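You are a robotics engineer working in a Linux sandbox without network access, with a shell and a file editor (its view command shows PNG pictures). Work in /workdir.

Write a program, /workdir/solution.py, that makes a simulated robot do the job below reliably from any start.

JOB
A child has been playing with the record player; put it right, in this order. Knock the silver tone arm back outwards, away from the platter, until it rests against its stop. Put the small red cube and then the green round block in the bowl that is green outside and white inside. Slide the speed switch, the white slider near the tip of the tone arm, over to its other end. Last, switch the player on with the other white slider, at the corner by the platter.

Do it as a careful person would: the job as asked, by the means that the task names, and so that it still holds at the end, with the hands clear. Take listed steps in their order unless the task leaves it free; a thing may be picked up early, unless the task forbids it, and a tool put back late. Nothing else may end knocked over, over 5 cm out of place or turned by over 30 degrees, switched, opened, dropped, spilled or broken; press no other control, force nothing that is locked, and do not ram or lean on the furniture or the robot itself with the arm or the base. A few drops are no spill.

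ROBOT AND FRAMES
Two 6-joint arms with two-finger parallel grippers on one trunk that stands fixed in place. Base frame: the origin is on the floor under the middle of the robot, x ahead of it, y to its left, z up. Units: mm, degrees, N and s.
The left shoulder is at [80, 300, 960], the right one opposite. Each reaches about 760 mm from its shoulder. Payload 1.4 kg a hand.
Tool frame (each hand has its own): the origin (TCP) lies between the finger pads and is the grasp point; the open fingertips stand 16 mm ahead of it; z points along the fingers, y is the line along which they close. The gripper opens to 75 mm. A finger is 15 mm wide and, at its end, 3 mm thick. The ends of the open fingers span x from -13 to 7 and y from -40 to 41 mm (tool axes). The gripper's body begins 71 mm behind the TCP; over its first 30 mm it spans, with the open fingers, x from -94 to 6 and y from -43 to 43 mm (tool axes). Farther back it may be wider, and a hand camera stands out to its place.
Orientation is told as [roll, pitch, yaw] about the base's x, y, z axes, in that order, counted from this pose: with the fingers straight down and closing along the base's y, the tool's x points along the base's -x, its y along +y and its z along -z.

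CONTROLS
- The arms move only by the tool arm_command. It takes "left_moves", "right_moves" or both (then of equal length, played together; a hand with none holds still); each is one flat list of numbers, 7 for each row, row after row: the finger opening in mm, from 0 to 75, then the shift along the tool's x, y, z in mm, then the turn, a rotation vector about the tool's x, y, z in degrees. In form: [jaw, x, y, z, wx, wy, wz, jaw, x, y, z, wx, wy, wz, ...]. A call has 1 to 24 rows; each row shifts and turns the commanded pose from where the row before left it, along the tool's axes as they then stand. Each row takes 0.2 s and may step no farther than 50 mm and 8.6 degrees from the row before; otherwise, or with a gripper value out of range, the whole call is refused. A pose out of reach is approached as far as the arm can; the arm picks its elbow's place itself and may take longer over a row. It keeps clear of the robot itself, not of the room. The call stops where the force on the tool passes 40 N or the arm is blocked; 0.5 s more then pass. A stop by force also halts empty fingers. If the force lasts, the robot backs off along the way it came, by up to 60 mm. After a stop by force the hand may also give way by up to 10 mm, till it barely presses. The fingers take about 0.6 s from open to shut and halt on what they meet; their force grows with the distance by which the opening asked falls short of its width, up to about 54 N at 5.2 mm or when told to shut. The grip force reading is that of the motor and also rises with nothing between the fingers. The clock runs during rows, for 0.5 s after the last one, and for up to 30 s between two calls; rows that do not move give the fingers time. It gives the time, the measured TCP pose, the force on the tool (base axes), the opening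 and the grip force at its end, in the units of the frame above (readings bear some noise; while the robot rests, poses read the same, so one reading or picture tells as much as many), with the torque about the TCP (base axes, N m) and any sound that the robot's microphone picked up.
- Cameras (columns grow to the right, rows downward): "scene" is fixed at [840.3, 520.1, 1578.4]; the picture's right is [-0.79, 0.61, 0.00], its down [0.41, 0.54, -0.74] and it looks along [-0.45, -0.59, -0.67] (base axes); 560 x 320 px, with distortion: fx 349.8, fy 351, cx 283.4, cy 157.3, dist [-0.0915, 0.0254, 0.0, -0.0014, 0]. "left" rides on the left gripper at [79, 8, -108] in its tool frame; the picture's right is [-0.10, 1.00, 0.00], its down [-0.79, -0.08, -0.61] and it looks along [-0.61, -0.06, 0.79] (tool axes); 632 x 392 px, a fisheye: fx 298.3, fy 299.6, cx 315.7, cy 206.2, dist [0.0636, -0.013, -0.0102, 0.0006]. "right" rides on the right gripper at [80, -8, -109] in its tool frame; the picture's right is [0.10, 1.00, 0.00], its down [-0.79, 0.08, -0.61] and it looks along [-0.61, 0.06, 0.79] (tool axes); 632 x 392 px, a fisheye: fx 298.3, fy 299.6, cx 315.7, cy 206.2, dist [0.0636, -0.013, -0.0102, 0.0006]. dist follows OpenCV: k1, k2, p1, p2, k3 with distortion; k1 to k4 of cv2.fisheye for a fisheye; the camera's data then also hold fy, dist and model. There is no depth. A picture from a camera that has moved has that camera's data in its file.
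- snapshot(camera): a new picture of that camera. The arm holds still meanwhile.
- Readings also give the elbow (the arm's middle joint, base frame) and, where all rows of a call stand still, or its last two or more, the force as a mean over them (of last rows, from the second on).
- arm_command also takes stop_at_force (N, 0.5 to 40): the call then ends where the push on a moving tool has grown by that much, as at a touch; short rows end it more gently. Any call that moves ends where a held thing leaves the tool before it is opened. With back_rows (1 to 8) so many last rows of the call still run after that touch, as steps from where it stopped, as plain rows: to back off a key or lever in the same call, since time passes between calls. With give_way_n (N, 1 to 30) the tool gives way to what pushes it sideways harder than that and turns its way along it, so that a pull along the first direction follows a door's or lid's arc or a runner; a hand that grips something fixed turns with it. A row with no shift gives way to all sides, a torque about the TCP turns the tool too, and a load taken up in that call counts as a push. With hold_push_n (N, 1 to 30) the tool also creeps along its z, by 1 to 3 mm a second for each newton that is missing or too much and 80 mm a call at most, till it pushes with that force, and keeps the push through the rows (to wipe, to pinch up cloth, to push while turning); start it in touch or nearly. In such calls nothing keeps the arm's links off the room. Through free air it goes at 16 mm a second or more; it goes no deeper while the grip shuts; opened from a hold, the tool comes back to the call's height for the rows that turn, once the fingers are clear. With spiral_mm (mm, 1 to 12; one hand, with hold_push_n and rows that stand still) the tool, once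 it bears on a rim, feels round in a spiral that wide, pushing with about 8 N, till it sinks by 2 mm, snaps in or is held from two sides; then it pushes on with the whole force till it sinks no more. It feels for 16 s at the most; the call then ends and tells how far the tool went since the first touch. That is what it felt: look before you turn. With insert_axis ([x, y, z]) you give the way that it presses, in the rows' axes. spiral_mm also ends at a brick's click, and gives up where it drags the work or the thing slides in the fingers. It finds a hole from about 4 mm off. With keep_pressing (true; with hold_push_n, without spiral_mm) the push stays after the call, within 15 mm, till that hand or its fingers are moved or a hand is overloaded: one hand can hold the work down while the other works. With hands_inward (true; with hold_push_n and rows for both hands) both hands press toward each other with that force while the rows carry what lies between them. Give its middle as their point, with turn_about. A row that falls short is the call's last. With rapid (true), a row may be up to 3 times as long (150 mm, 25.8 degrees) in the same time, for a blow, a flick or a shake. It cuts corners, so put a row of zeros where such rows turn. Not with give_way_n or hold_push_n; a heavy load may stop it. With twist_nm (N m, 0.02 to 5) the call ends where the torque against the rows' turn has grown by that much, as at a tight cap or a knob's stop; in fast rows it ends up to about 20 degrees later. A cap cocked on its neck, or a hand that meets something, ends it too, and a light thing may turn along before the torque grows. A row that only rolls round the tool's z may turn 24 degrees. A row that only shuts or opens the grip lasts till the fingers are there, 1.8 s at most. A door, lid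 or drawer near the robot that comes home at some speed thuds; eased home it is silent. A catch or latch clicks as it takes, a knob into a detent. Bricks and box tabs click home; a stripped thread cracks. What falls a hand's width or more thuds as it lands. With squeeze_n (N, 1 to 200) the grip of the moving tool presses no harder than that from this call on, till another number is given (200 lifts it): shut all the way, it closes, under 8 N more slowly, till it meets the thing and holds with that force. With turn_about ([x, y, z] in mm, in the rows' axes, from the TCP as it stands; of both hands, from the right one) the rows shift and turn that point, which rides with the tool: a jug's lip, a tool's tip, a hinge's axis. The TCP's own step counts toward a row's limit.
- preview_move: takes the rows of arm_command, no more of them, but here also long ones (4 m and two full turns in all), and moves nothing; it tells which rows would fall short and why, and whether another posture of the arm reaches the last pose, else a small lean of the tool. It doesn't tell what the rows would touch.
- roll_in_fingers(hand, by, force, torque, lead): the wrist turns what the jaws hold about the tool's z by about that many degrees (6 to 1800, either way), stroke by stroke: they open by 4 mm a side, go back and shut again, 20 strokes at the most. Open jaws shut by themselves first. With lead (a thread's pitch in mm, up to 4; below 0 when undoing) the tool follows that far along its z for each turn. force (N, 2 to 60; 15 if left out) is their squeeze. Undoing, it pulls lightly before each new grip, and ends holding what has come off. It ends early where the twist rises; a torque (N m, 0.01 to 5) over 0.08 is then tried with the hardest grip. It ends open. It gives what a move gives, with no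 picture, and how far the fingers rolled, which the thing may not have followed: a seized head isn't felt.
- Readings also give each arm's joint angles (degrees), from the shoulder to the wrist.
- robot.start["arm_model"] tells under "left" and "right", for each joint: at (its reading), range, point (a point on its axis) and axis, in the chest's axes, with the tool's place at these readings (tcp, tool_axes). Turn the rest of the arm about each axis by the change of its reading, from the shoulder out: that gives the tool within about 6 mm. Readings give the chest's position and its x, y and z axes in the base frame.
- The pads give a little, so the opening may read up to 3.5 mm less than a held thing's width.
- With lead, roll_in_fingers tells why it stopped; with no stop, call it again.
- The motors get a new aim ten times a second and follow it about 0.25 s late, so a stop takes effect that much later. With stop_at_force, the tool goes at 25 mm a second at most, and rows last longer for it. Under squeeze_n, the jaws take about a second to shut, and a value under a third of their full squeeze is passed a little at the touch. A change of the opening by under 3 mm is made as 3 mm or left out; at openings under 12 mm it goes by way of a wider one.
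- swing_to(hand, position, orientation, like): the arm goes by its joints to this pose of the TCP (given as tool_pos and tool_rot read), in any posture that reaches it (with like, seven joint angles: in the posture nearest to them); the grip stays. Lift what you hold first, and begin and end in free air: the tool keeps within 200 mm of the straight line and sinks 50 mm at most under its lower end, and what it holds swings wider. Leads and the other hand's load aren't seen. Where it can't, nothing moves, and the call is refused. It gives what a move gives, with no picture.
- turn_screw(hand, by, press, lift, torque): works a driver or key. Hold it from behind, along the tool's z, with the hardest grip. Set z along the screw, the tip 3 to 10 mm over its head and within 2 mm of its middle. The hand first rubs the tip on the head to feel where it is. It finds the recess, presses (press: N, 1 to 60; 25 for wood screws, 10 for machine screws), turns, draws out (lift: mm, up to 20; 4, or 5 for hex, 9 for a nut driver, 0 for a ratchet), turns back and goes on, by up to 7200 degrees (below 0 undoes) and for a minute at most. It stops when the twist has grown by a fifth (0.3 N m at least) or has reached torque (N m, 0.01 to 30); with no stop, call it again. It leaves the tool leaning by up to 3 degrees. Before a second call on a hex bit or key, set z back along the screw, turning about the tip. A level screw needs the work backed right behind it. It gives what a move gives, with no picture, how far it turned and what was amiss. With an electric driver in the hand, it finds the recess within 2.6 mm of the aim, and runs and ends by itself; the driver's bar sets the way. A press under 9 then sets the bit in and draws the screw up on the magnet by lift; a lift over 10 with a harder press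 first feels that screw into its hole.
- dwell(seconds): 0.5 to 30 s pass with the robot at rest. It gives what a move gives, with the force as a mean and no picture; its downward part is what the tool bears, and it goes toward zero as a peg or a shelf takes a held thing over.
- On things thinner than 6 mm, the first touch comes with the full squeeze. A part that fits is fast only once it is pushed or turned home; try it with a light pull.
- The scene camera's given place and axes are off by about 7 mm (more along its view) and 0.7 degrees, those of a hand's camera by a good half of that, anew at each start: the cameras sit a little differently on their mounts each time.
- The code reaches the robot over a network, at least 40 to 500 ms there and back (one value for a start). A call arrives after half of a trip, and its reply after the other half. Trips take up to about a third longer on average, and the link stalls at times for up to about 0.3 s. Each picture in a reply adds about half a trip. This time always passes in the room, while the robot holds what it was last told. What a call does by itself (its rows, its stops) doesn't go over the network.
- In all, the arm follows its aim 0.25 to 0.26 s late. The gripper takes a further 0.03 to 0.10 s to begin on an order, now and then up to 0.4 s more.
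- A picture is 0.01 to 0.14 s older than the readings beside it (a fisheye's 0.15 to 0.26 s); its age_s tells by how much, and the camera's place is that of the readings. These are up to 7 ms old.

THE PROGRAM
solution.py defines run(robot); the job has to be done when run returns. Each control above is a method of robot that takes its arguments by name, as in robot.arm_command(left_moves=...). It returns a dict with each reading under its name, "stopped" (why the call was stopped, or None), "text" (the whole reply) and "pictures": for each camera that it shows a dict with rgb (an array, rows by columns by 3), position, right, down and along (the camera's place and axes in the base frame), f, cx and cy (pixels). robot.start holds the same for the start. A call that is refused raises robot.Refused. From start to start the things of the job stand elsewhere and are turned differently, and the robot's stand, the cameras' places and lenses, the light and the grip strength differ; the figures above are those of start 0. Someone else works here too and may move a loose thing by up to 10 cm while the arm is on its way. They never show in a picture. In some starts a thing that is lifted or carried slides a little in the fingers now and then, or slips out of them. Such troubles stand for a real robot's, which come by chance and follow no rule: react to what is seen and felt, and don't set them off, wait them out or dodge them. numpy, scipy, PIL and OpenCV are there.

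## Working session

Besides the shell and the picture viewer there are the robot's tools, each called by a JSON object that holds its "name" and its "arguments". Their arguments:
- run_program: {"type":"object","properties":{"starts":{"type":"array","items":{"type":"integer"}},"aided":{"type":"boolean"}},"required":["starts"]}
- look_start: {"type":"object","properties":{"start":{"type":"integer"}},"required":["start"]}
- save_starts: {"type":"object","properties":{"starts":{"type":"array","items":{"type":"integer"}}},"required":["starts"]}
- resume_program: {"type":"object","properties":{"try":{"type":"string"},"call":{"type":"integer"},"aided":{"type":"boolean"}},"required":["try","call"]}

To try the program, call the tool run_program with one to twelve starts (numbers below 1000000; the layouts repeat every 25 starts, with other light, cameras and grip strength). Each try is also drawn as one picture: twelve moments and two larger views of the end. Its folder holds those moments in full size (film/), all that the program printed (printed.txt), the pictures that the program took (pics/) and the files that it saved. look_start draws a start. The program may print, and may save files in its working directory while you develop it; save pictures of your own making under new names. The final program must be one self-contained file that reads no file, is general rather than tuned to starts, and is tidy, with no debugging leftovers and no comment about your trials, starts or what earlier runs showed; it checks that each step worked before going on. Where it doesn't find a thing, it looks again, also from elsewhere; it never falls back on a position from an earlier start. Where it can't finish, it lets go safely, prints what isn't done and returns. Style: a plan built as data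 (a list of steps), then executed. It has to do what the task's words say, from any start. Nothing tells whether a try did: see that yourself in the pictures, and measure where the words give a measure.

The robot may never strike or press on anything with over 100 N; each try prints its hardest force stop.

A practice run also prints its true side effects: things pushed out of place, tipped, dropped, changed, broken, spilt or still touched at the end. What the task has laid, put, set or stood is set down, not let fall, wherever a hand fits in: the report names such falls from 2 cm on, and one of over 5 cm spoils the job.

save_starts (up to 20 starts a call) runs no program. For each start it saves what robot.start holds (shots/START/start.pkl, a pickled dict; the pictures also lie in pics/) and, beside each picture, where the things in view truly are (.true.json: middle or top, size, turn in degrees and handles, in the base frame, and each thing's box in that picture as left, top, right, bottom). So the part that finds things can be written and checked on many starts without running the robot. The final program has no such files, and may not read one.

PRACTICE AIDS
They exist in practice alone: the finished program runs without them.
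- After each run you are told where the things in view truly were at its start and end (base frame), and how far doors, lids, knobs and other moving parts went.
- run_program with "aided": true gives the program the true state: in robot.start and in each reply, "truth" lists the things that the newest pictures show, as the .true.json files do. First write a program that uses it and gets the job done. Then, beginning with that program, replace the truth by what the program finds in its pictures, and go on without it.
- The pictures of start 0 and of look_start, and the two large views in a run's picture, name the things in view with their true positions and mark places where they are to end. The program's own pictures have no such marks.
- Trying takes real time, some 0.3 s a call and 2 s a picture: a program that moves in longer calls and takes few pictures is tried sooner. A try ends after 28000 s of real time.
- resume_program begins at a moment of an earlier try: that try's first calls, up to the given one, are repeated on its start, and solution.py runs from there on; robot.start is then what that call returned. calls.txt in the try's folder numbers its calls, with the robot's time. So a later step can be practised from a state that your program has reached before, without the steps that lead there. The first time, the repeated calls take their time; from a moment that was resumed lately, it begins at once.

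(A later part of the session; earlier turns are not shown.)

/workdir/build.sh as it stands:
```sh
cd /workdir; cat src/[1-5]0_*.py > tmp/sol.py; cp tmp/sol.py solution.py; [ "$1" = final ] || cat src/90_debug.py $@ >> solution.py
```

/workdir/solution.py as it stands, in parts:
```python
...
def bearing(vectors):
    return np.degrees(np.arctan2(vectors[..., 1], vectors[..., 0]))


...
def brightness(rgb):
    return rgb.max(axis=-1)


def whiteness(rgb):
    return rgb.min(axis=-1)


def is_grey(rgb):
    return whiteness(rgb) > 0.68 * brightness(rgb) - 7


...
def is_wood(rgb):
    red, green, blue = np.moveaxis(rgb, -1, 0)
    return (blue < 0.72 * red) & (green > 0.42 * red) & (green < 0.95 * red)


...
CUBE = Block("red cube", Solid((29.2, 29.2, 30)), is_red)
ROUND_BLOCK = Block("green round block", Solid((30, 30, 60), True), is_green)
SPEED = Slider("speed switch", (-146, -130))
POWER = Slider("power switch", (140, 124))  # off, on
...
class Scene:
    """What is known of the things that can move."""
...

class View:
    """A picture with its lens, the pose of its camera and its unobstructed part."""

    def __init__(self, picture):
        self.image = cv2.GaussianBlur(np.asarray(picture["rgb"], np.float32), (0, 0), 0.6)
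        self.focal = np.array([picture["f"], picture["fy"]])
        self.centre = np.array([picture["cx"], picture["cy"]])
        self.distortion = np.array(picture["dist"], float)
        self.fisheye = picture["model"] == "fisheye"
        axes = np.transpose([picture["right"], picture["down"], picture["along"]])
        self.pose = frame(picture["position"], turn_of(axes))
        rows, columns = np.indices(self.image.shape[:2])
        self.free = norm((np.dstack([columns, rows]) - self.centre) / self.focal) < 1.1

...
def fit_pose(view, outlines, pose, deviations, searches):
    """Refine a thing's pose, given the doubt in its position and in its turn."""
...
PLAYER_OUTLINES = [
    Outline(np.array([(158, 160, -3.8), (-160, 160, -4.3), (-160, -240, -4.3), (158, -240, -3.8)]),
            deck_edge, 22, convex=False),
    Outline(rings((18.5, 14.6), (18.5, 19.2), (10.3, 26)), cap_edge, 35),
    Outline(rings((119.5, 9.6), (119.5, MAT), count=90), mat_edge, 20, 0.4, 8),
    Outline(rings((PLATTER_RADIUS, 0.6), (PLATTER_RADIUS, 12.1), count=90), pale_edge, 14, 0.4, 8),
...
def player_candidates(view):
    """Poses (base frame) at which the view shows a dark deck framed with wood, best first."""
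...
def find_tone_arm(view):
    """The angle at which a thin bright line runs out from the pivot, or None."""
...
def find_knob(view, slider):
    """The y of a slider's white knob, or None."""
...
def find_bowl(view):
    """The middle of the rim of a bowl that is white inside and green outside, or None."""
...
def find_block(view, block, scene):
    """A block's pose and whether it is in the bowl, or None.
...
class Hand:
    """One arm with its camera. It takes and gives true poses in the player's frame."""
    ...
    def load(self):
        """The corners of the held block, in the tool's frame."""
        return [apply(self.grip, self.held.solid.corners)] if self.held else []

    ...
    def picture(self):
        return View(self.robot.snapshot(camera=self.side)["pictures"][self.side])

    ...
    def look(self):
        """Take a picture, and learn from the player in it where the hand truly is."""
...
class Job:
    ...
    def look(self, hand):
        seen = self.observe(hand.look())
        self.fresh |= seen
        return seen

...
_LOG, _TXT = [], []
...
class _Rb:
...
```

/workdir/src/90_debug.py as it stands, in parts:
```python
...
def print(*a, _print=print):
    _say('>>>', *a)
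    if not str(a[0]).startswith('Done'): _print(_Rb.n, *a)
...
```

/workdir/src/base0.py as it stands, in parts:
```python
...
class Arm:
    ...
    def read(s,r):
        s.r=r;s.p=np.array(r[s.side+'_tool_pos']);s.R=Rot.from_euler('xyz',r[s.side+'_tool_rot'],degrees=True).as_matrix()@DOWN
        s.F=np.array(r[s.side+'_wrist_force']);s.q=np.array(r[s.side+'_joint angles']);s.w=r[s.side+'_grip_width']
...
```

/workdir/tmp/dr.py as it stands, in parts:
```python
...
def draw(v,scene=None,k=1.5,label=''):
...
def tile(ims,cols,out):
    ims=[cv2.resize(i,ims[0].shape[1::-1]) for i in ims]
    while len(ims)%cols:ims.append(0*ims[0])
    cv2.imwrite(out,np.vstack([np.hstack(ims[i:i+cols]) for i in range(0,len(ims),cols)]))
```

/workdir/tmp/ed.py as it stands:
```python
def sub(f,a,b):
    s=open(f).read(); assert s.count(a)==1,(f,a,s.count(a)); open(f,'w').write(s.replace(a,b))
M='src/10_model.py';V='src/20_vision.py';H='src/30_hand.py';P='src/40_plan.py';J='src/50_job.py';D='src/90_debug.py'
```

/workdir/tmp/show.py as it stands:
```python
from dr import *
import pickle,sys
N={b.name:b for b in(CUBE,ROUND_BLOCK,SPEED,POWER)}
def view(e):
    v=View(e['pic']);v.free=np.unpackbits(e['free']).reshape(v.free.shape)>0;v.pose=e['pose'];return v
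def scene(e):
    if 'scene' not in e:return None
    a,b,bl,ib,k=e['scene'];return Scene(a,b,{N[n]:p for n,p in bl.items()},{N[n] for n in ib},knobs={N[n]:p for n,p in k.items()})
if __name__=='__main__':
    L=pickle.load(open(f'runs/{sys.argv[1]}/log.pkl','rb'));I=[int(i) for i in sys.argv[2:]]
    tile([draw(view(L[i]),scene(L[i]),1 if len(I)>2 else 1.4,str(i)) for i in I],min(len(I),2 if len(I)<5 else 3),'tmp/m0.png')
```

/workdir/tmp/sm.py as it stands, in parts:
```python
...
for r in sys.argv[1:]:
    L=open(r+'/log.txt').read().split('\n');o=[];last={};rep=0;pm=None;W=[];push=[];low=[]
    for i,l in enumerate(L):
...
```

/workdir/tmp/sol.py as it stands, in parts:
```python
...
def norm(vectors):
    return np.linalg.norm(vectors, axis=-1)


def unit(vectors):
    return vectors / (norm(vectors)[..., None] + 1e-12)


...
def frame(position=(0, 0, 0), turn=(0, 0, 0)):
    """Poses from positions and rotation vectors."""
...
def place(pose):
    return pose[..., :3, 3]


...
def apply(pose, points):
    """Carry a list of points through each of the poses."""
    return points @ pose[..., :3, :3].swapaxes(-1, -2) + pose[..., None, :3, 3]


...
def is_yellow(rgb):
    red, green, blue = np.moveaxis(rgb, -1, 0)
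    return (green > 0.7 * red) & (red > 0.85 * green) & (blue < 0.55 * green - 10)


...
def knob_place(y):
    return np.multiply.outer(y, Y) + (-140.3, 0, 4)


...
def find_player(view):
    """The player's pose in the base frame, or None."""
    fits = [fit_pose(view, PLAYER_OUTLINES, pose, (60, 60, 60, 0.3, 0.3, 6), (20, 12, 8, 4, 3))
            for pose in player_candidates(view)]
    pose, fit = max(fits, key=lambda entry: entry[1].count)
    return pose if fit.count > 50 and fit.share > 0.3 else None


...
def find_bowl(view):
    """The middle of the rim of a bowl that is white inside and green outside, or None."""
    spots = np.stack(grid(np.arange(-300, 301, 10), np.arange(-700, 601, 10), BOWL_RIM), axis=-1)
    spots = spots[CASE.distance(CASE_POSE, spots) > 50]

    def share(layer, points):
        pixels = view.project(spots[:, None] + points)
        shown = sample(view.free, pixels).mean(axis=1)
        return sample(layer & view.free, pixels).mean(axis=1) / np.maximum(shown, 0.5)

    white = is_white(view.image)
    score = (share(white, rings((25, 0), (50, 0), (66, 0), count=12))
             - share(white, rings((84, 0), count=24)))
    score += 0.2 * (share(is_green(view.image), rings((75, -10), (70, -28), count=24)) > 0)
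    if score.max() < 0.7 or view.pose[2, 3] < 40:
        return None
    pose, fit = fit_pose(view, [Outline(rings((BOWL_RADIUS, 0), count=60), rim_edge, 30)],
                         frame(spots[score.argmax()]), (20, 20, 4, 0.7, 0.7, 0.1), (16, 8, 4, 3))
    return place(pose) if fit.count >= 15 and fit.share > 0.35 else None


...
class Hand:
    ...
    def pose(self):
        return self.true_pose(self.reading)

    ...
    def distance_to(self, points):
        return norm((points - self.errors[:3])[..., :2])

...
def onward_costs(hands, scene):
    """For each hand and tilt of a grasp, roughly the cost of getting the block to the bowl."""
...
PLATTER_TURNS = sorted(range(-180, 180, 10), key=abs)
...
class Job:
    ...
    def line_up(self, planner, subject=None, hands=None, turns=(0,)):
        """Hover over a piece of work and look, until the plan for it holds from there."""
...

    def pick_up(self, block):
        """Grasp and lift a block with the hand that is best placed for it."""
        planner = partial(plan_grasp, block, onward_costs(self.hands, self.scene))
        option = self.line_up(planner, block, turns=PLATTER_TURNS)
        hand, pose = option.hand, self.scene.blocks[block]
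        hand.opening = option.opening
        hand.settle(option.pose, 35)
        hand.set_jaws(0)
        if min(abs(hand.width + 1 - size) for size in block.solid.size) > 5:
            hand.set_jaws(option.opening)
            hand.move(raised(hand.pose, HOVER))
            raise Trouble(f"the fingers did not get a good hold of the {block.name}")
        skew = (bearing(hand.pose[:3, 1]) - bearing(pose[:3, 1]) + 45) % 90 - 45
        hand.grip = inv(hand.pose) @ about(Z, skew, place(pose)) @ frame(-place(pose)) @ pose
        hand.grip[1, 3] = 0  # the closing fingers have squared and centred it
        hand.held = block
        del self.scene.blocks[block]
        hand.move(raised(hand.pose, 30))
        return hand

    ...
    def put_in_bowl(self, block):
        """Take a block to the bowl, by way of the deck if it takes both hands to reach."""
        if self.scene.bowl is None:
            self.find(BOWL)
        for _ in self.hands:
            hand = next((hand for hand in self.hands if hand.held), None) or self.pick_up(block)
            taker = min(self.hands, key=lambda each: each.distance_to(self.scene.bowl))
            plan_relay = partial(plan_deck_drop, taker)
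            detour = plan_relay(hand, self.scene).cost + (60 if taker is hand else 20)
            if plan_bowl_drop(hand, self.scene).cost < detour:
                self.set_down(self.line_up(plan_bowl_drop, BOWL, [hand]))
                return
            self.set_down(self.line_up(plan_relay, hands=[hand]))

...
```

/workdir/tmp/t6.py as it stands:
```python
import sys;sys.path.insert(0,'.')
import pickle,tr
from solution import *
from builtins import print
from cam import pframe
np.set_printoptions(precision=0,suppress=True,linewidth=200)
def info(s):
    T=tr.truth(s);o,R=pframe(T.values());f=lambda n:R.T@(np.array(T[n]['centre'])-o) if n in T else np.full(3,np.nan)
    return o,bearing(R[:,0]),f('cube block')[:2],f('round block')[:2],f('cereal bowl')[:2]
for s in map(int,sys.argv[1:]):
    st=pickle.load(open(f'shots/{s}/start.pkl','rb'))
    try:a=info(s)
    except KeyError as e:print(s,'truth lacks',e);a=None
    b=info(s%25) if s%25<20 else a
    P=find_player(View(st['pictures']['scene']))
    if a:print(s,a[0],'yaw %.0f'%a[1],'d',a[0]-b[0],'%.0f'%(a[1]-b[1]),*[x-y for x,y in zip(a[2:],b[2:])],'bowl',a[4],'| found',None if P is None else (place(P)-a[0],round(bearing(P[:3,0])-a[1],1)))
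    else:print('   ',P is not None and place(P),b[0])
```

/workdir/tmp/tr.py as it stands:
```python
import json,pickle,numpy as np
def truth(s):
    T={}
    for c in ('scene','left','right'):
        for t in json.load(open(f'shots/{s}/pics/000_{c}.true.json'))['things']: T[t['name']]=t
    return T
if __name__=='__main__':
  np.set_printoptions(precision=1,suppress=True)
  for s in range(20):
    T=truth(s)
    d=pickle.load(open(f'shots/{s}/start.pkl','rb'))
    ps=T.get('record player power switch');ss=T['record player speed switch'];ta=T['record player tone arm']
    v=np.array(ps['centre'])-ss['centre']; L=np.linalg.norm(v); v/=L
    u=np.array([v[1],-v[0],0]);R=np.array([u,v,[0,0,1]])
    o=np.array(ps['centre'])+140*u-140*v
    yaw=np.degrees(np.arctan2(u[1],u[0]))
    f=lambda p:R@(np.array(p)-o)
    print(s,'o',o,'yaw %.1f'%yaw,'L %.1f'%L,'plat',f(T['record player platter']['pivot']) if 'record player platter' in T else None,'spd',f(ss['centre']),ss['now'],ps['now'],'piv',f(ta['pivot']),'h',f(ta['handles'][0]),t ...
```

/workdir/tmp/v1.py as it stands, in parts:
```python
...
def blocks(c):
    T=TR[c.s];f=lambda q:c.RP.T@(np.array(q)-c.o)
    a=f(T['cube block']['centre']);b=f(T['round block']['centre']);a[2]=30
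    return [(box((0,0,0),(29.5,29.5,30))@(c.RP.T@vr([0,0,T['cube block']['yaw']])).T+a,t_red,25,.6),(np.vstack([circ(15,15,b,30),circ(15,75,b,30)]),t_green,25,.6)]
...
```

```bash
cd /workdir && cat > tmp/x.py <<'E'
from ed import *
sub(J,'''    def pick_up(self, block):
        """Grasp and lift a block with the hand that is best placed for it."""
        planner = partial(plan_grasp, block, onward_costs(self.hands, self.scene))
        option = self.line_up(planner, block, turns=PLATTER_TURNS)''','''    def pick_up(self, block, hands):
        """Grasp and lift a block with that one of the hands which is best placed for it."""
        planner = partial(plan_grasp, block, onward_costs(self.hands, self.scene))
        option = self.line_up(planner, block, hands, PLATTER_TURNS)''')
sub(J,'''        for _ in self.hands:
            hand = next((hand for hand in self.hands if hand.held), None) or self.pick_up(block)
            taker = min(self.hands, key=lambda each: each.distance_to(self.scene.bowl))
            plan_relay = partial(plan_deck_drop, taker)
''','''        taker = min(self.hands, key=lambda hand: hand.distance_to(self.scene.bowl))
        plan_relay = partial(plan_deck_drop, taker)
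        for hands in (self.hands, [taker]):
            hand = next((hand for hand in hands if hand.held), None) or self.pick_up(block, hands)
''')
E
python3 tmp/x.py; sh build.sh
python3 - <<'E'
s=open('tmp/t6.py').read()
i=s.index("    if a:print")
s=s[:i]+'''    if a is None or P is None or norm((a[0]-b[0])[:2])>5 or norm(place(P)-a[0])>25:print(s,a and (a[0],(a[0]-b[0])[:2]),None if P is None or a is None else place(P)-a[0])
'''
open('tmp/t6.py','w').write(s)
E
python3 tmp/t6.py $(seq 200 219) & python3 tmp/t6.py $(seq 300 319); wait
```

```text
305 (array([688.,  90., 878.]), array([ 194., -455.])) [-6.  3. 15.]
308 truth lacks 'record player power switch'
308 None None
309 (array([700.,  48., 861.]), array([  -0., -100.])) None
313 (array([704., 182., 865.]), array([ 46., 101.])) [ 2. -1.  8.]
315 (array([671.,  32., 869.]), array([-44.,  55.])) [ 2.  4. 14.]
203 (array([ 642., -309.,  876.]), array([ -31., -544.])) [ 4. -0. 12.]
206 (array([678., 149., 874.]), array([ -1., 100.])) [ 3. -4.  0.]
212 (array([741., 105., 864.]), array([ 52., -47.])) [4. 3. 5.]
213 (array([704., 182., 861.]), array([ 46., 101.])) [-15.   2.  -4.]
215 (array([671.,  32., 877.]), array([-44.,  55.])) [-2.  5. -8.]
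```

```bash
cd /workdir && python3 - <<'E'
import cv2,numpy as np
rows=[]
for s in(203,308,309):
    im=[cv2.imread(f'shots/{s}/pics/000_{c}.png') for c in('scene','left','right')]
    rows.append(np.hstack([cv2.resize(i,(int(i.shape[1]*280/i.shape[0]),280),interpolation=cv2.INTER_AREA) for i in im]))
w=max(r.shape[1] for r in rows)
cv2.imwrite('tmp/m0.png',np.vstack([np.pad(r,((0,0),(0,w-r.shape[1]),(0,0))) for r in rows]))
E
python3 tmp/fake.py 203 305 309 7:50:100
```

```text
203 [ 641 -308  876] n 51 to3.3r gr0.6r bo3.3r gr0.2r bo1.9r sl2.3r sl3.9l
305 [687  89 878] n 99 to4.2l gr11.0turn-160l pl3.0l gr10.1turn-110l pl3.0l gr9.2turn-50l pl3.0l gr3.9l de5.8l gr0.9r bo3.3r gr8.1turn-60r pl3.0l gr2.6r bo5.1r sl2.6r sl1.5l
309 [700  48 861] n 94 to4.9r gr10.7turn160l pl3.2l gr9.9turn110l pl3.9r gr8.9turn50l pl3.2l gr3.6l de6.2l gr1.4r bo3.3r gr1.0r bo4.9r sl1.7l
282 Not done: put the red cube in the bowl.
282 Not done: put the green round block in the bowl.
282 Not done: slide the speed switch to its other end.
282 Not done: switch the player on.
7:50:100 [749 283 860] n 282 to3.7l gr15.5turn140l pl3.5l gr14.3turn70l pl3.5l gr8.6l de7.3l gr10.0l de7.3l gr10.0l de7.3l gr10.0l de7.3l gr10.0l de7.3l gr10.0l de7.3l gr10.0l de7.3l gr10.0l de7.3l gr10.0l de7.3l gr10.0l de7.3l gr10.0l de7.3l gr10.0l de7.3l gr10.0l de7.3l gr10.0l de7.3l gr10.0l de7.3l gr10.0l de7.3l gr10.0l de7.3l gr10.0l de7.3l
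```

View /workdir/tmp/m0.png

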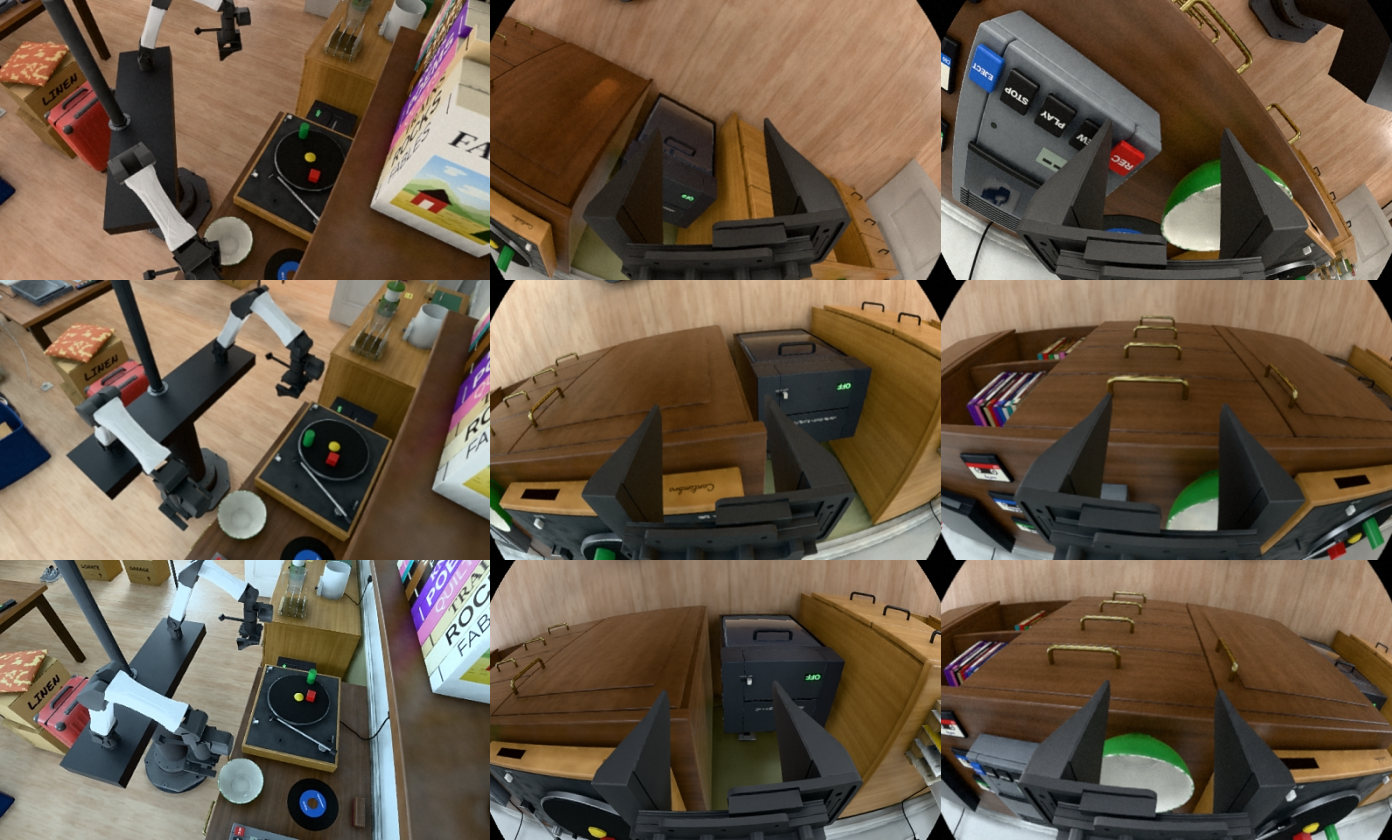

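```bash
cd /workdir && cat > tmp/x.py <<'E'
import sys;sys.path.insert(0,'.')
import pickle,tr,json
from solution import *
from builtins import print
np.set_printoptions(precision=0,suppress=True,linewidth=200)
ims=[]
for s in(308,309,203):
    st=pickle.load(open(f'shots/{s}/start.pkl','rb'));v=View(st['pictures']['scene']);T=tr.truth(s)
    print(s,[(k,t['centre'],t.get('yaw')) for k,t in T.items() if k in('record player','record player platter','cereal bowl')],place(v.pose),st['left_tool_pos'],st['right_tool_pos'])
    for p in player_candidates(v)[:5]:
        q,f=fit_pose(v,PLAYER_OUTLINES,p,(60,60,60,.3,.3,6),(20,12,8,4,3));print('  ',place(p),round(bearing(p[:3,0])),place(q),f.count,round(f.share,2))
    im=v.image;m=np.zeros_like(im);m[is_wood(im)]=(255,160,0);m[is_grey(im)&(brightness(im)<110)]=(0,0,255)
    ims.append(np.hstack([im,m]))
cv2.imwrite('tmp/m0.png',np.vstack(ims)[...,::-1])
E
python3 tmp/x.py
```

```text
308 [('cereal bowl', [570.0, -214.0, 840.0], -136.0), ('record player platter', [694.0, 159.0, 883.0], None), ('record player', [695.0, 119.0, 851.0], -89.0)] [ 756. -434. 1722.] [397.5, 300.9, 885.1] [396.0, -302.0, 884.3]
   [696. 164. 860.] 0 [696. 160. 871.] 149 0.83
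   [704. 132. 900.] 0 [696. 160. 872.] 149 0.83
   [688. 124. 940.] 0 [696. 160. 872.] 149 0.83
   [ 704.  100. 1020.] 0 [696. 160. 872.] 149 0.83
   [ 720.   76. 1060.] 0 [ 736.   94. 1032.] 55 0.26
309 [('cereal bowl', [557.0, -321.0, 825.0], -16.0), ('record player platter', [700.0, 48.0, 868.0], None)] [ 649. -586. 1686.] [397.3, 301.2, 885.2] [396.8, -299.8, 884.2]
   [1296. -116.  780.] 0 [1296. -116.  780.] 0 0.0
   [1336. -108.  860.] -90 [1336. -108.  860.] 0 0.0
   [1296.  284.  820.] 0 [1280.  289.  810.] 2 0.01
   [ 728.  -28. 1020.] 0 [ 679.  -12. 1001.] 41 0.23
   [1336. -201.  860.] -85 [1336. -201.  860.] 0 0.0
203 [('cereal bowl', [318.0, -537.0, 840.0], 71.0)] [ 333. -822. 1833.] [397.8, 302.4, 885.5] [190.2, -628.3, 889.9]
   [ 618. -301.  900.] -40 [ 646. -309.  888.] 129 0.72
   [ 650. -293.  860.] -40 [ 646. -309.  888.] 129 0.72
   [ 650. -245.  740.] -40 [ 646. -309.  888.] 129 0.72
   [ 620. -304.  900.] -45 [ 646. -309.  888.] 129 0.72
   [ 607. -299.  900.] -35 [ 646. -309.  888.] 129 0.72[ WARN:0@5.758] global loadsave.cpp:1063 imwrite_ Unsupported depth image for selected encoder is fallbacked to CV_8U.
```

View /workdir/tmp/m0.png

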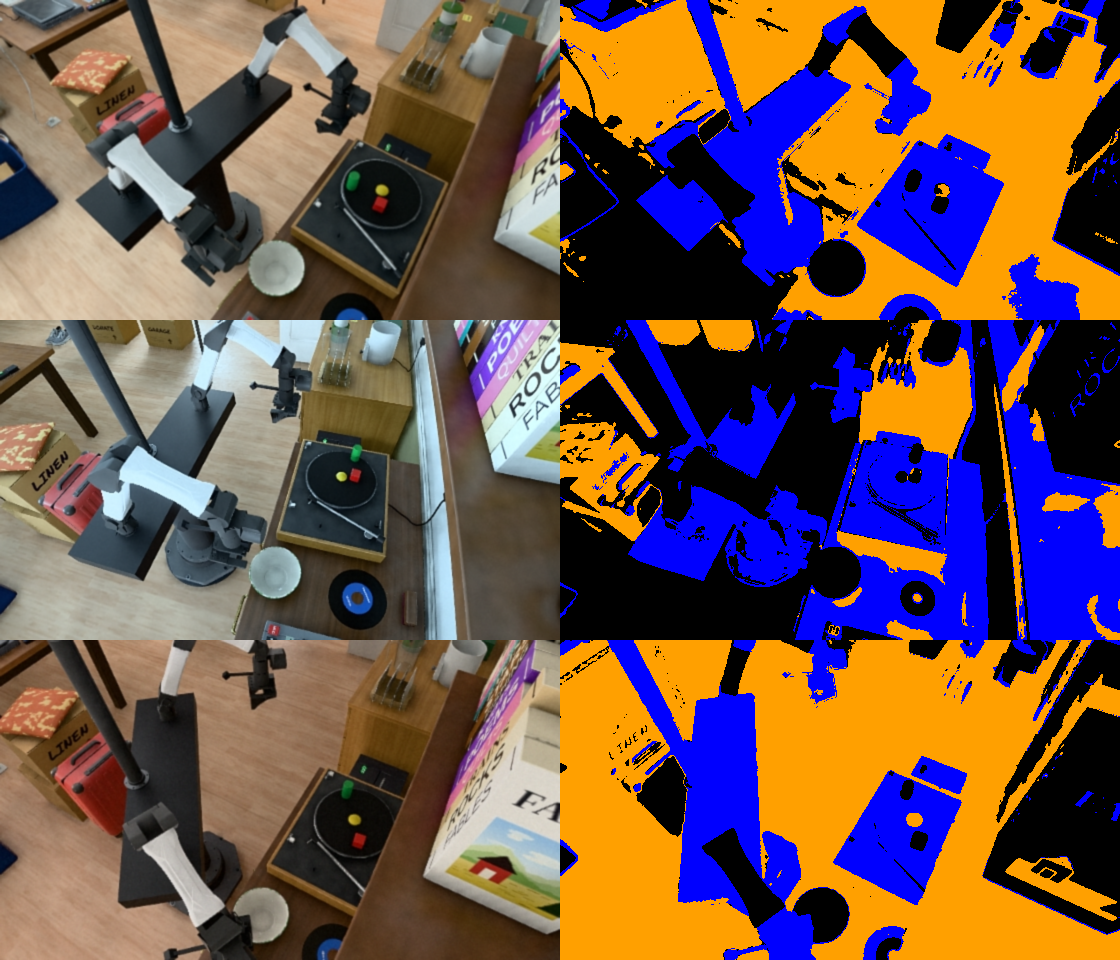

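```bash
cd /workdir && cat > tmp/wb.py <<'E'
import sys;sys.path.insert(0,'.')
import pickle,glob
from solution import *
from builtins import print
np.set_printoptions(precision=2,suppress=True,linewidth=200)
def cast(rgb):
    px=cv2.blur(np.float32(rgb),(5,5))[::3,::3].reshape(-1,3)
    px=px[(whiteness(px)>20)&(brightness(px)<245)]
    cool=px[:,2]/px[:,0]*(whiteness(px)>0.6*brightness(px))
    o=np.argsort(-cool);sel=px[o[len(o)*4//100:len(o)*18//100]]
    return np.median(sel/sel.mean(axis=1,keepdims=True),axis=0)
if __name__=='__main__':
    S=sorted(int(p[6:]) for p in glob.glob('shots/*'));C={c:[] for c in('scene','left','right')}
    for s in S:
        st=pickle.load(open(f'shots/{s}/start.pkl','rb'))
        for c in C:C[c].append(np.r_[cast(st['pictures'][c]['rgb']),st['pictures'][c]['rgb'].mean()])
    for c in C:
        A=np.array(C[c]);r=A[:,2]/A[:,0];o=np.argsort(r);print(c,A.mean(0),A.std(0),A.min(0),A.max(0),[(S[i],round(float(r[i]),2)) for i in[*o[:4],*o[-5:]]])
    for p in sorted(glob.glob('runs/01[01]*/log.pkl')):
        L=pickle.load(open(p,'rb'));o=[]
        for side in('left','right'):
            A=np.array([cast(e['pic']['rgb']) for e in L if e['side']==side])
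            if len(A):o+=[A.mean(0),np.percentile(A[:,2]/A[:,0],[0,100])]
        print(p[5:-8],*o)
E
python3 tmp/wb.py
```

```text
scene [  0.98   1.01   1.01 101.33] [ 0.06  0.01  0.06 13.97] [ 0.83  0.98  0.87 66.83] [  1.12   1.04   1.18 156.02] [(18, 0.78), (306, 0.82), (315, 0.84), (104, 0.85), (103, 1.28), (11, 1.3), (311, 1.31), (309, 1.39), (118, 1.4)]
left [ 1.02  1.01  0.97 76.32] [0.07 0.02 0.07 9.75] [ 0.86  0.98  0.83 51.73] [  1.16   1.04   1.14 106.01] [(207, 0.73), (218, 0.73), (307, 0.74), (318, 0.75), (204, 1.25), (205, 1.25), (11, 1.26), (311, 1.27), (103, 1.32)]
right [ 1.    1.01  0.99 75.06] [ 0.06  0.02  0.07 13.72] [ 0.81  0.97  0.87 43.52] [  1.12   1.05   1.18 118.75] [(219, 0.78), (208, 0.78), (207, 0.79), (201, 0.79), (210, 1.23), (110, 1.24), (216, 1.24), (103, 1.44), (301, 1.45)]
010_start2 [0.98 1.01 1.01] [1.02 1.02] [1.   1.02 0.98] [0.97 0.99]
010_start4 [1.04 1.   0.96] [0.91 0.92] [1.04 1.01 0.95] [0.9  0.92]
010_start6 [0.92 1.04 1.04] [1.05 1.15] [0.94 1.03 1.02] [1.03 1.15]
010_start7 [0.96 0.99 1.06] [1.05 1.13] [0.94 1.   1.05] [1.1  1.14]
010_start8 [1.01 1.01 0.97] [0.94 0.98] [0.99 1.02 0.98] [0.97 1.01]
010_start9 [1.03 1.   0.96] [0.93 0.94] [1.06 0.99 0.95] [0.89 0.91]
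011_start10 [1.01 1.03 0.96] [0.94 0.97] [1.03 1.01 0.95] [0.89 0.94]
011_start11 [0.88 1.02 1.1 ] [1.12 1.36] [0.91 1.01 1.08] [1.12 1.26]
011_start12 [0.95 1.02 1.03] [1.03 1.11] [1.02 1.01 0.97] [0.94 0.98]
011_start13 [0.9  1.02 1.07] [1.11 1.23] [0.88 0.98 1.13] [1.22 1.34]
011_start14 [1.04 1.01 0.95] [0.9  0.91] [0.98 1.01 1.01] [1.01 1.05]
011_start15 [1.05 0.99 0.96] [0.9  0.92] [0.98 1.   1.02] [1.01 1.07]
```

```bash
cd /workdir && cat > tmp/x.py <<'E'
from ed import *
sub(V,'''class View:
    """A picture''','''def white_balanced(image):
    """Take out the colour cast. Among wood, the coolest of the dull colours are the greys."""
    colours = cv2.blur(image, (5, 5))[::3, ::3].reshape(-1, 3) + 0.1
    lit = (whiteness(colours) > 20) & (brightness(colours) < 245)
    dull = whiteness(colours) > 0.55 * brightness(colours)
    coolest = colours[np.argsort(-colours[:, 2] / colours[:, 0] * (lit & dull))]
    greys = coolest[lit.sum() // 25:lit.sum() // 5 + 1]
    return image / np.median(greys / greys.mean(axis=1, keepdims=True), axis=0)


class View:
    """A picture''')
sub(V,'''cv2.GaussianBlur(np.asarray(picture["rgb"], np.float32), (0, 0), 0.6)''','''cv2.GaussianBlur(white_balanced(np.float32(picture["rgb"])), (0, 0), 0.6)''')
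E
python3 tmp/x.py; sh build.sh
cat > tmp/t7.py <<'E'
# replay logged hand pictures under degradations; compare with the logged results
import sys;sys.path.insert(0,'.')
import pickle,glob,solution as S,re
from solution import *
from builtins import print
from multiprocessing import Pool
cv2.setNumThreads(1)
N={b.name:b for b in(CUBE,ROUND_BLOCK,SPEED,POWER)}
WB=S.white_balanced
MODES=dict(raw=(1,1,0,0),wb=(1,1,0,0),blue=(1,1.18,0,0),warm=(1,.85,0,0),dark=(.65,1,0,0),bright=(1.4,1,0,0),blur=(1,1,1.1,0),noise=(1,1,0,7))
def degrade(pic,mode,rng):
    g,c,b,n=MODES[mode];im=np.float32(pic['rgb'])*g*[1/c,1,c]
    if b:im=cv2.GaussianBlur(im,(0,0),b)
    return dict(pic,rgb=np.clip(im+n*rng.normal(size=im.shape),0,255).astype(np.uint8))
def one(a):
    p,mode=a;S.white_balanced=(lambda x:x) if mode=='raw' else WB
    L=pickle.load(open(p+'/log.pkl','rb'));rng=np.random.default_rng(0);out=[]
    sees=[l for l in open(p+'/log.txt') if ' sees' in l and 'SCENE' not in l]
    for i,(e,l) in enumerate(zip(L,sees)):
        if i%STEP:continue
        h=Hand.__new__(Hand);h.reading,h.width,h.mount,h.held=e['reading'],e['width'],e['mount'],N.get(e['held']);h.grip=e['grip'];_,h.errors,h.doubt=e['before']
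        h.located=any(x['side']==e['side'] for x in L[:i]);h.side=e['side'];pic=degrade(e['pic'],mode,rng);h.picture=lambda:View(pic)
        S._Rb.snap=dict(pictures={h.side:None});v=h.look();S._LOG.clear()
        tag=p[5:].replace('_start',':')+'#%d'%i;out.append(('pose',norm(place(h.pose)-place(e['tool'])),tag))
        a,b,bl,ib,k=e['scene'];sc=Scene(a,b,{N[n]:q for n,q in bl.items()},{N[n] for n in ib})
        def cmp(key,name,got,want):
            if got is None:
                if key in l:out.append((name,-1,tag))
            elif want is not None and key in l:out.append((name,float(np.linalg.norm(got-want)),tag))
            elif want is not None:out.append((name+'+',float(np.linalg.norm(got-want)),tag))
        cmp('bowl','bowl',find_bowl(v),b);cmp('arm','arm',find_tone_arm(v),a)
        for s in(SPEED,POWER):cmp(s.name[:5],'knob',find_knob(v,s),k.get(s.name))
        for s in(CUBE,ROUND_BLOCK):
            if s is not h.held:
                r=find_block(v,s,sc);cmp(' '+s.name[:3],s.name[:3],r and place(r[0]),place(bl[s.name]) if s.name in bl else None)
    return out
STEP=int(sys.argv[1])
if __name__=='__main__':
    R=sorted(glob.glob('runs/'+sys.argv[2]))
    for mode in sys.argv[3:]:
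        with Pool(2) as P:o=sum(P.map(one,[(r,mode) for r in R],1),[])
        t=[];bad=[]
        for name in sorted({x[0] for x in o}):
            d=np.array([x[1] for x in o if x[0]==name]);lim=dict(pose=3,arm=1,knob=1.5).get(name.strip('+'),6)
            t.append('%s %d/-%d/!%d'%(name,len(d),(d<0).sum(),(d>lim).sum()));bad+=['%s %s %.0f'%(x[0],x[2],x[1]) for x in o if x[0]==name and x[1]>2*lim]
        print(mode,*t,'\n    ',*bad[:10],flush=True)
E
export OMP_NUM_THREADS=1 OPENBLAS_NUM_THREADS=1; time python3 tmp/t7.py 1 '01[01]*' raw wb
```

```text
raw arm 122/-35/!0 arm+ 1/-0/!1 bowl 197/-0/!0 gre 184/-0/!0 gre+ 8/-0/!4 knob 251/-0/!0 pose 304/-0/!0 red 151/-0/!1 red+ 12/-0/!4 
     gre+ 010:8#19 22 gre+ 010:9#21 21 gre+ 011:14#30 28 red+ 010:8#20 20 red+ 011:13#20 22
wb arm 122/-36/!0 arm+ 1/-0/!1 bowl 197/-1/!1 bowl+ 3/-0/!0 gre 184/-0/!3 gre+ 9/-0/!6 knob 251/-3/!0 knob+ 1/-0/!0 pose 304/-0/!0 red 151/-2/!1 red+ 12/-0/!4 
     bowl 010:2#9 20 gre+ 010:4#19 55 gre+ 010:6#17 44 gre+ 010:8#19 22 gre+ 010:9#21 21 gre+ 011:14#30 28 red+ 010:8#20 20 red+ 011:11#16 17
real	1m44.896s
user	3m15.208s
sys	0m8.793s
```

```bash
cd /workdir && export OMP_NUM_THREADS=1 OPENBLAS_NUM_THREADS=1; cat > tmp/sh2.py <<'E'
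from show import *
T=[]
for a in sys.argv[1:]:
    r,i=a.split('#');e=pickle.load(open('runs/%s/log.pkl'%r.replace(':','_start'),'rb'))[int(i)];v=view(e);sc=scene(e)
    b=find_bowl(v);o=[a,'bowl',b,sc.bowl]
    for k in(CUBE,ROUND_BLOCK):
        if k.name!=e['held'] and (f:=find_block(v,k,sc)):o+=[k.name[:3],place(f[0]),f[1]];sc.blocks[k]=f[0]
    if b is not None:sc.bowl=b
    print(*o);T.append(draw(v,sc,1,a))
tile(T,2,'tmp/m0.png')
E
python3 tmp/sh2.py 010:2#9 010:4#19 010:6#17 011:11#16; time python3 tmp/t7.py 2 '01[01]*' blue warm dark bright blur noise
```

```text
010:2#9 bowl [-148.53252115 -325.90970591    0.8876665 ] [-148.54592226 -325.92299488    0.88119376]
010:4#19 bowl [-131.20563532 -369.94869515   -0.67700625] [-131.0839985  -370.18024785   -0.7256569 ] gre [-149.27246374 -375.92233884  -32.02752405] True
010:6#17 bowl [-116.9252338  -361.9328365    -0.83780088] [-116.98045522 -361.862999     -0.76212998] gre [-133.74775451 -368.56576192  -32.52040068] True
011:11#16 bowl [-107.76380684 -354.14056594   -3.19834363] [-107.76666868 -354.14555577   -3.20063937] red [ -78.37139513 -357.00212934  -46.2007526 ] True gre [-113.27410364 -357.45250314  -31.19620677] True
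blue arm 55/-20/!0 arm+ 1/-0/!1 bowl 99/-1/!0 bowl+ 2/-0/!0 gre 95/-0/!2 gre+ 4/-0/!2 knob 133/-2/!0 pose 155/-0/!0 red 73/-1/!0 red+ 7/-0/!4 
     gre+ 011:14#30 28 red+ 010:8#20 20 red+ 011:11#16 17 red+ 011:13#20 22
warm arm 55/-20/!0 arm+ 1/-0/!1 bowl 99/-1/!0 bowl+ 2/-0/!0 gre 95/-0/!2 gre+ 4/-0/!2 knob 133/-3/!0 pose 155/-0/!0 red 73/-1/!0 red+ 6/-0/!3 
     gre+ 011:14#30 28 red+ 010:8#20 20 red+ 011:11#16 17
dark arm 55/-20/!0 arm+ 1/-0/!1 bowl 99/-4/!0 bowl+ 3/-0/!1 gre 95/-1/!4 gre+ 4/-0/!2 knob 133/-4/!0 pose 155/-0/!0 red 73/-0/!0 red+ 5/-0/!2 
     gre 011:11#14 15 gre+ 011:14#30 29 red+ 010:8#20 19
bright arm 55/-20/!0 arm+ 2/-0/!2 bowl 99/-7/!0 bowl+ 2/-0/!0 gre 95/-1/!5 gre+ 4/-0/!2 knob 133/-4/!0 pose 155/-0/!0 red 73/-0/!0 red+ 8/-0/!4 
     arm+ 010:7#18 9 gre+ 011:14#30 28 red+ 010:8#20 21
blur arm 55/-20/!1 arm+ 1/-0/!1 bowl 99/-4/!2 bowl+ 1/-0/!0 gre 95/-0/!3 gre+ 4/-0/!1 knob 133/-4/!0 pose 155/-0/!1 red 73/-0/!1 red+ 4/-0/!1 
     gre 010:8#20 15 gre+ 011:14#30 28 pose 011:14#0 10 red+ 010:8#20 22
noise arm 55/-19/!0 arm+ 1/-0/!1 bowl 99/-1/!0 bowl+ 2/-0/!0 gre 95/-0/!3 gre+ 5/-0/!3 knob 133/-1/!0 pose 155/-0/!0 red 73/-0/!0 red+ 5/-0/!3 
     gre+ 011:14#30 28 gre+ 011:14#32 37 red+ 010:8#20 20 red+ 011:12#28 25
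real	2m41.805s
user	4m57.506s
sys	0m15.855s
```

View /workdir/tmp/m0.png

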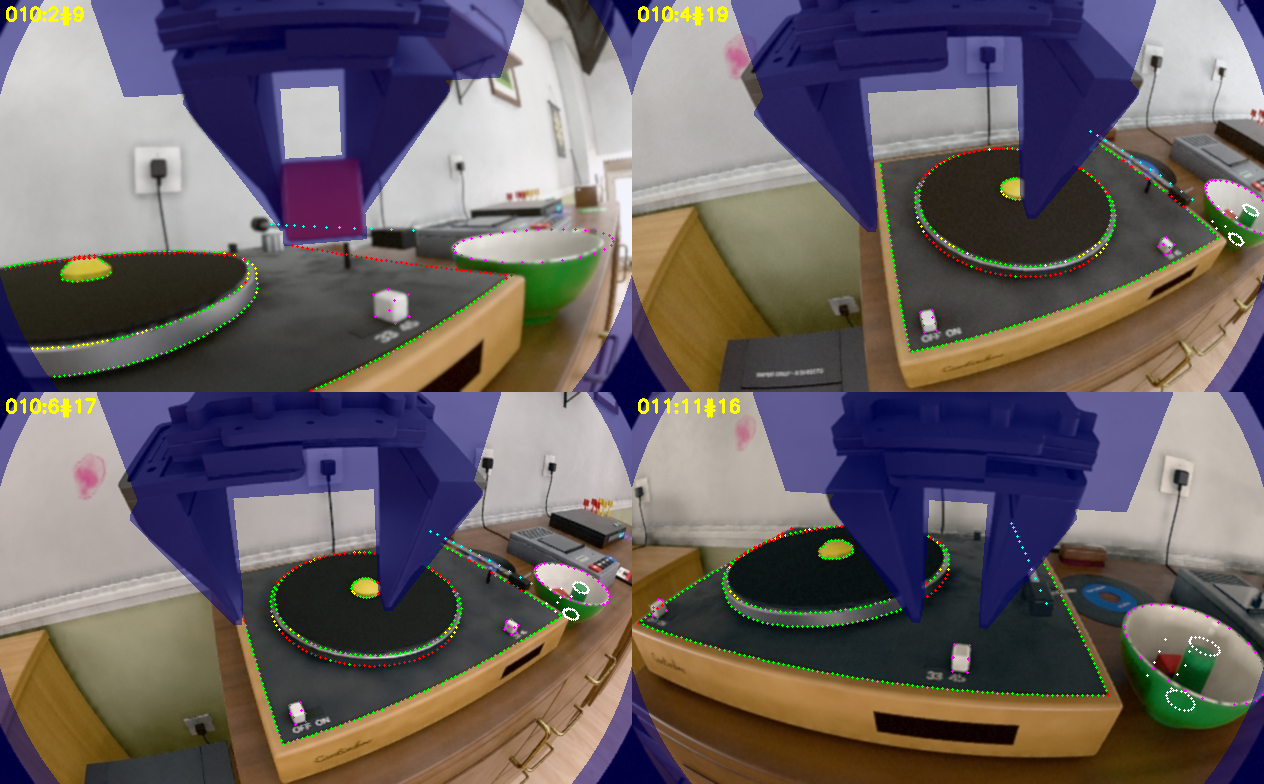

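```bash
cd /workdir && export OMP_NUM_THREADS=1 OPENBLAS_NUM_THREADS=1; cat > tmp/x.py <<'E'
from ed import *
sub(V,'''    if score.max() < 0.7 or view.pose[2, 3] < 40:
        return None''','''    spot = spots[score.argmax()]
    if score.max() < 0.7 or unit(place(view.pose) - spot)[2] < 0.25:
        return None''')
sub(V,'frame(spots[score.argmax()]), (20,','frame(spot), (20,')
E
python3 tmp/x.py; sh build.sh
cat > tmp/t8.py <<'E'
import sys;sys.path.insert(0,'.');modes=sys.argv[1:];sys.argv[1:]=['1']
from t7 import *
import tr
def one(a):
    s,mode=a;st=pickle.load(open(f'shots/{s}/start.pkl','rb'));T=tr.truth(s)
    P=find_player(View(degrade(st['pictures']['scene'],mode,np.random.default_rng(0))))
    if P is None:return s,-1
    return s,int(min(norm(apply(P,knob_place(np.array(SPEED.ends)))-T['record player speed switch']['centre'])))
def hand(p):
    L=pickle.load(open(p+'/log.pkl','rb'));o=[]
    for e in L[:2]:
        v=View(e['pic']);P=find_player(v);o.append(-1 if P is None else int(norm(place(P)-place(v.pose@inv(e['pose'])))))
    return p[14:],o
if __name__=='__main__':
    A=sorted(int(p[6:]) for p in glob.glob('shots/*'))
    with Pool(2) as P:
        for mode in modes:
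            if mode=='hand':print(P.map(hand,sorted(glob.glob('runs/009*')+glob.glob('runs/01[0-3]*')),1));continue
            o=P.map(one,[(s,mode) for s in A],1);print(mode,np.median([d for s,d in o]),[(s,d) for s,d in o if d<0 or d>30],flush=True)
E
time python3 tmp/t8.py wb hand dark bright blur
```

```text
wb 11.0 [(107, -1)]
[('0', [-1, 7]), ('1', [11, 5]), ('18', [16, 5]), ('5', [-1, -1]), ('2', [8, -1]), ('4', [2, -1]), ('6', [4, 1]), ('7', [3, 1]), ('8', [2, -1]), ('9', [2, 2]), ('10', [-1, 2]), ('11', [11, 21]), ('12', [2, -1]), ('13', [-1, 5]), ('14', [2, 5]), ('15', [190, 11]), ('16', [22, 12]), ('17', [24, 14]), ('19', [2, 46]), ('28', [-1, -1]), ('26', [3, -1]), ('38', [1, 14])]
dark 11.0 []
bright 10.5 [(114, -1), (314, -1)]
blur 11.0 []
real	5m58.207s
user	11m46.061s
sys	0m0.950s
```

```bash
cd /workdir && cat > tmp/x.py <<'E'
import sys;sys.path.insert(0,'.');sys.argv[1:]=['1']
from t7 import *
import tr
np.set_printoptions(precision=0,suppress=True,linewidth=200)
ims=[]
for s,mode in((107,'wb'),(114,'bright'),(314,'bright')):
    st=pickle.load(open(f'shots/{s}/start.pkl','rb'));v=View(degrade(st['pictures']['scene'],mode,np.random.default_rng(0)));T=tr.truth(s)
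    print(s,T['record player platter']['centre'])
    for p in player_candidates(v)[:6]:
        q,f=fit_pose(v,PLAYER_OUTLINES,p,(60,60,60,.3,.3,6),(20,12,8,4,3));print('  ',place(p),round(bearing(p[:3,0])),place(q),f.count,round(f.share,2))
    im=v.image;m=np.zeros_like(im);m[is_wood(im)]=(255,160,0);m[is_grey(im)&(brightness(im)<110)]=(0,0,255);m[is_yellow(im)]=255
    ims.append(np.hstack([im,m]))
cv2.imwrite('tmp/m0.png',np.clip(np.vstack(ims),0,255).astype('uint8')[...,::-1])
E
python3 tmp/x.py
```

```text
107 [699.0, 184.0, 886.0]
   [  223. -1029.   740.] -10 [  250. -1008.   780.] 12 0.12
   [  241. -1048.   740.] -25 [  241. -1047.   765.] 16 0.16
   [  219. -1028.   740.] -5 [  242. -1001.   779.] 8 0.08
   [  208. -1028.   740.] 0 [ 263. -997.  783.] 13 0.13
   [  218. -1037.   740.] -15 [  241. -1043.   767.] 14 0.14
   [  240. -1052.   780.] 0 [  207. -1002.   773.] 11 0.11
114 [695.0, 119.0, 868.0]
   [  944. -1060.   700.] 0 [ 952. -933.  786.] 20 0.16
   [  939. -1060.   700.] -5 [ 951. -917.  795.] 22 0.18
   [  933. -1060.   700.] 5 [ 951. -915.  796.] 23 0.19
   [  935. -1061.   700.] -10 [ 952. -934.  786.] 19 0.16
   [  921. -1061.   700.] 10 [ 951. -912.  798.] 23 0.19
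   [  938. -1061.   700.] -15 [ 953. -942.  781.] 19 0.16
314 [695.0, 119.0, 875.0]
   [  944. -1060.   700.] 0 [ 960. -884.  829.] 31 0.23
   [  928. -1060.   740.] 0 [ 960. -890.  826.] 30 0.23
   [  968. -1100.   700.] -90 [ 1034. -1099.   707.] 22 0.22
   [  968. -1097.   700.] -85 [ 1034. -1096.   708.] 21 0.21
   [  968. -1103.   700.] -95 [ 1035. -1102.   706.] 22 0.22
   [  939. -1060.   700.] -5 [ 961. -886.  828.] 30 0.23
```

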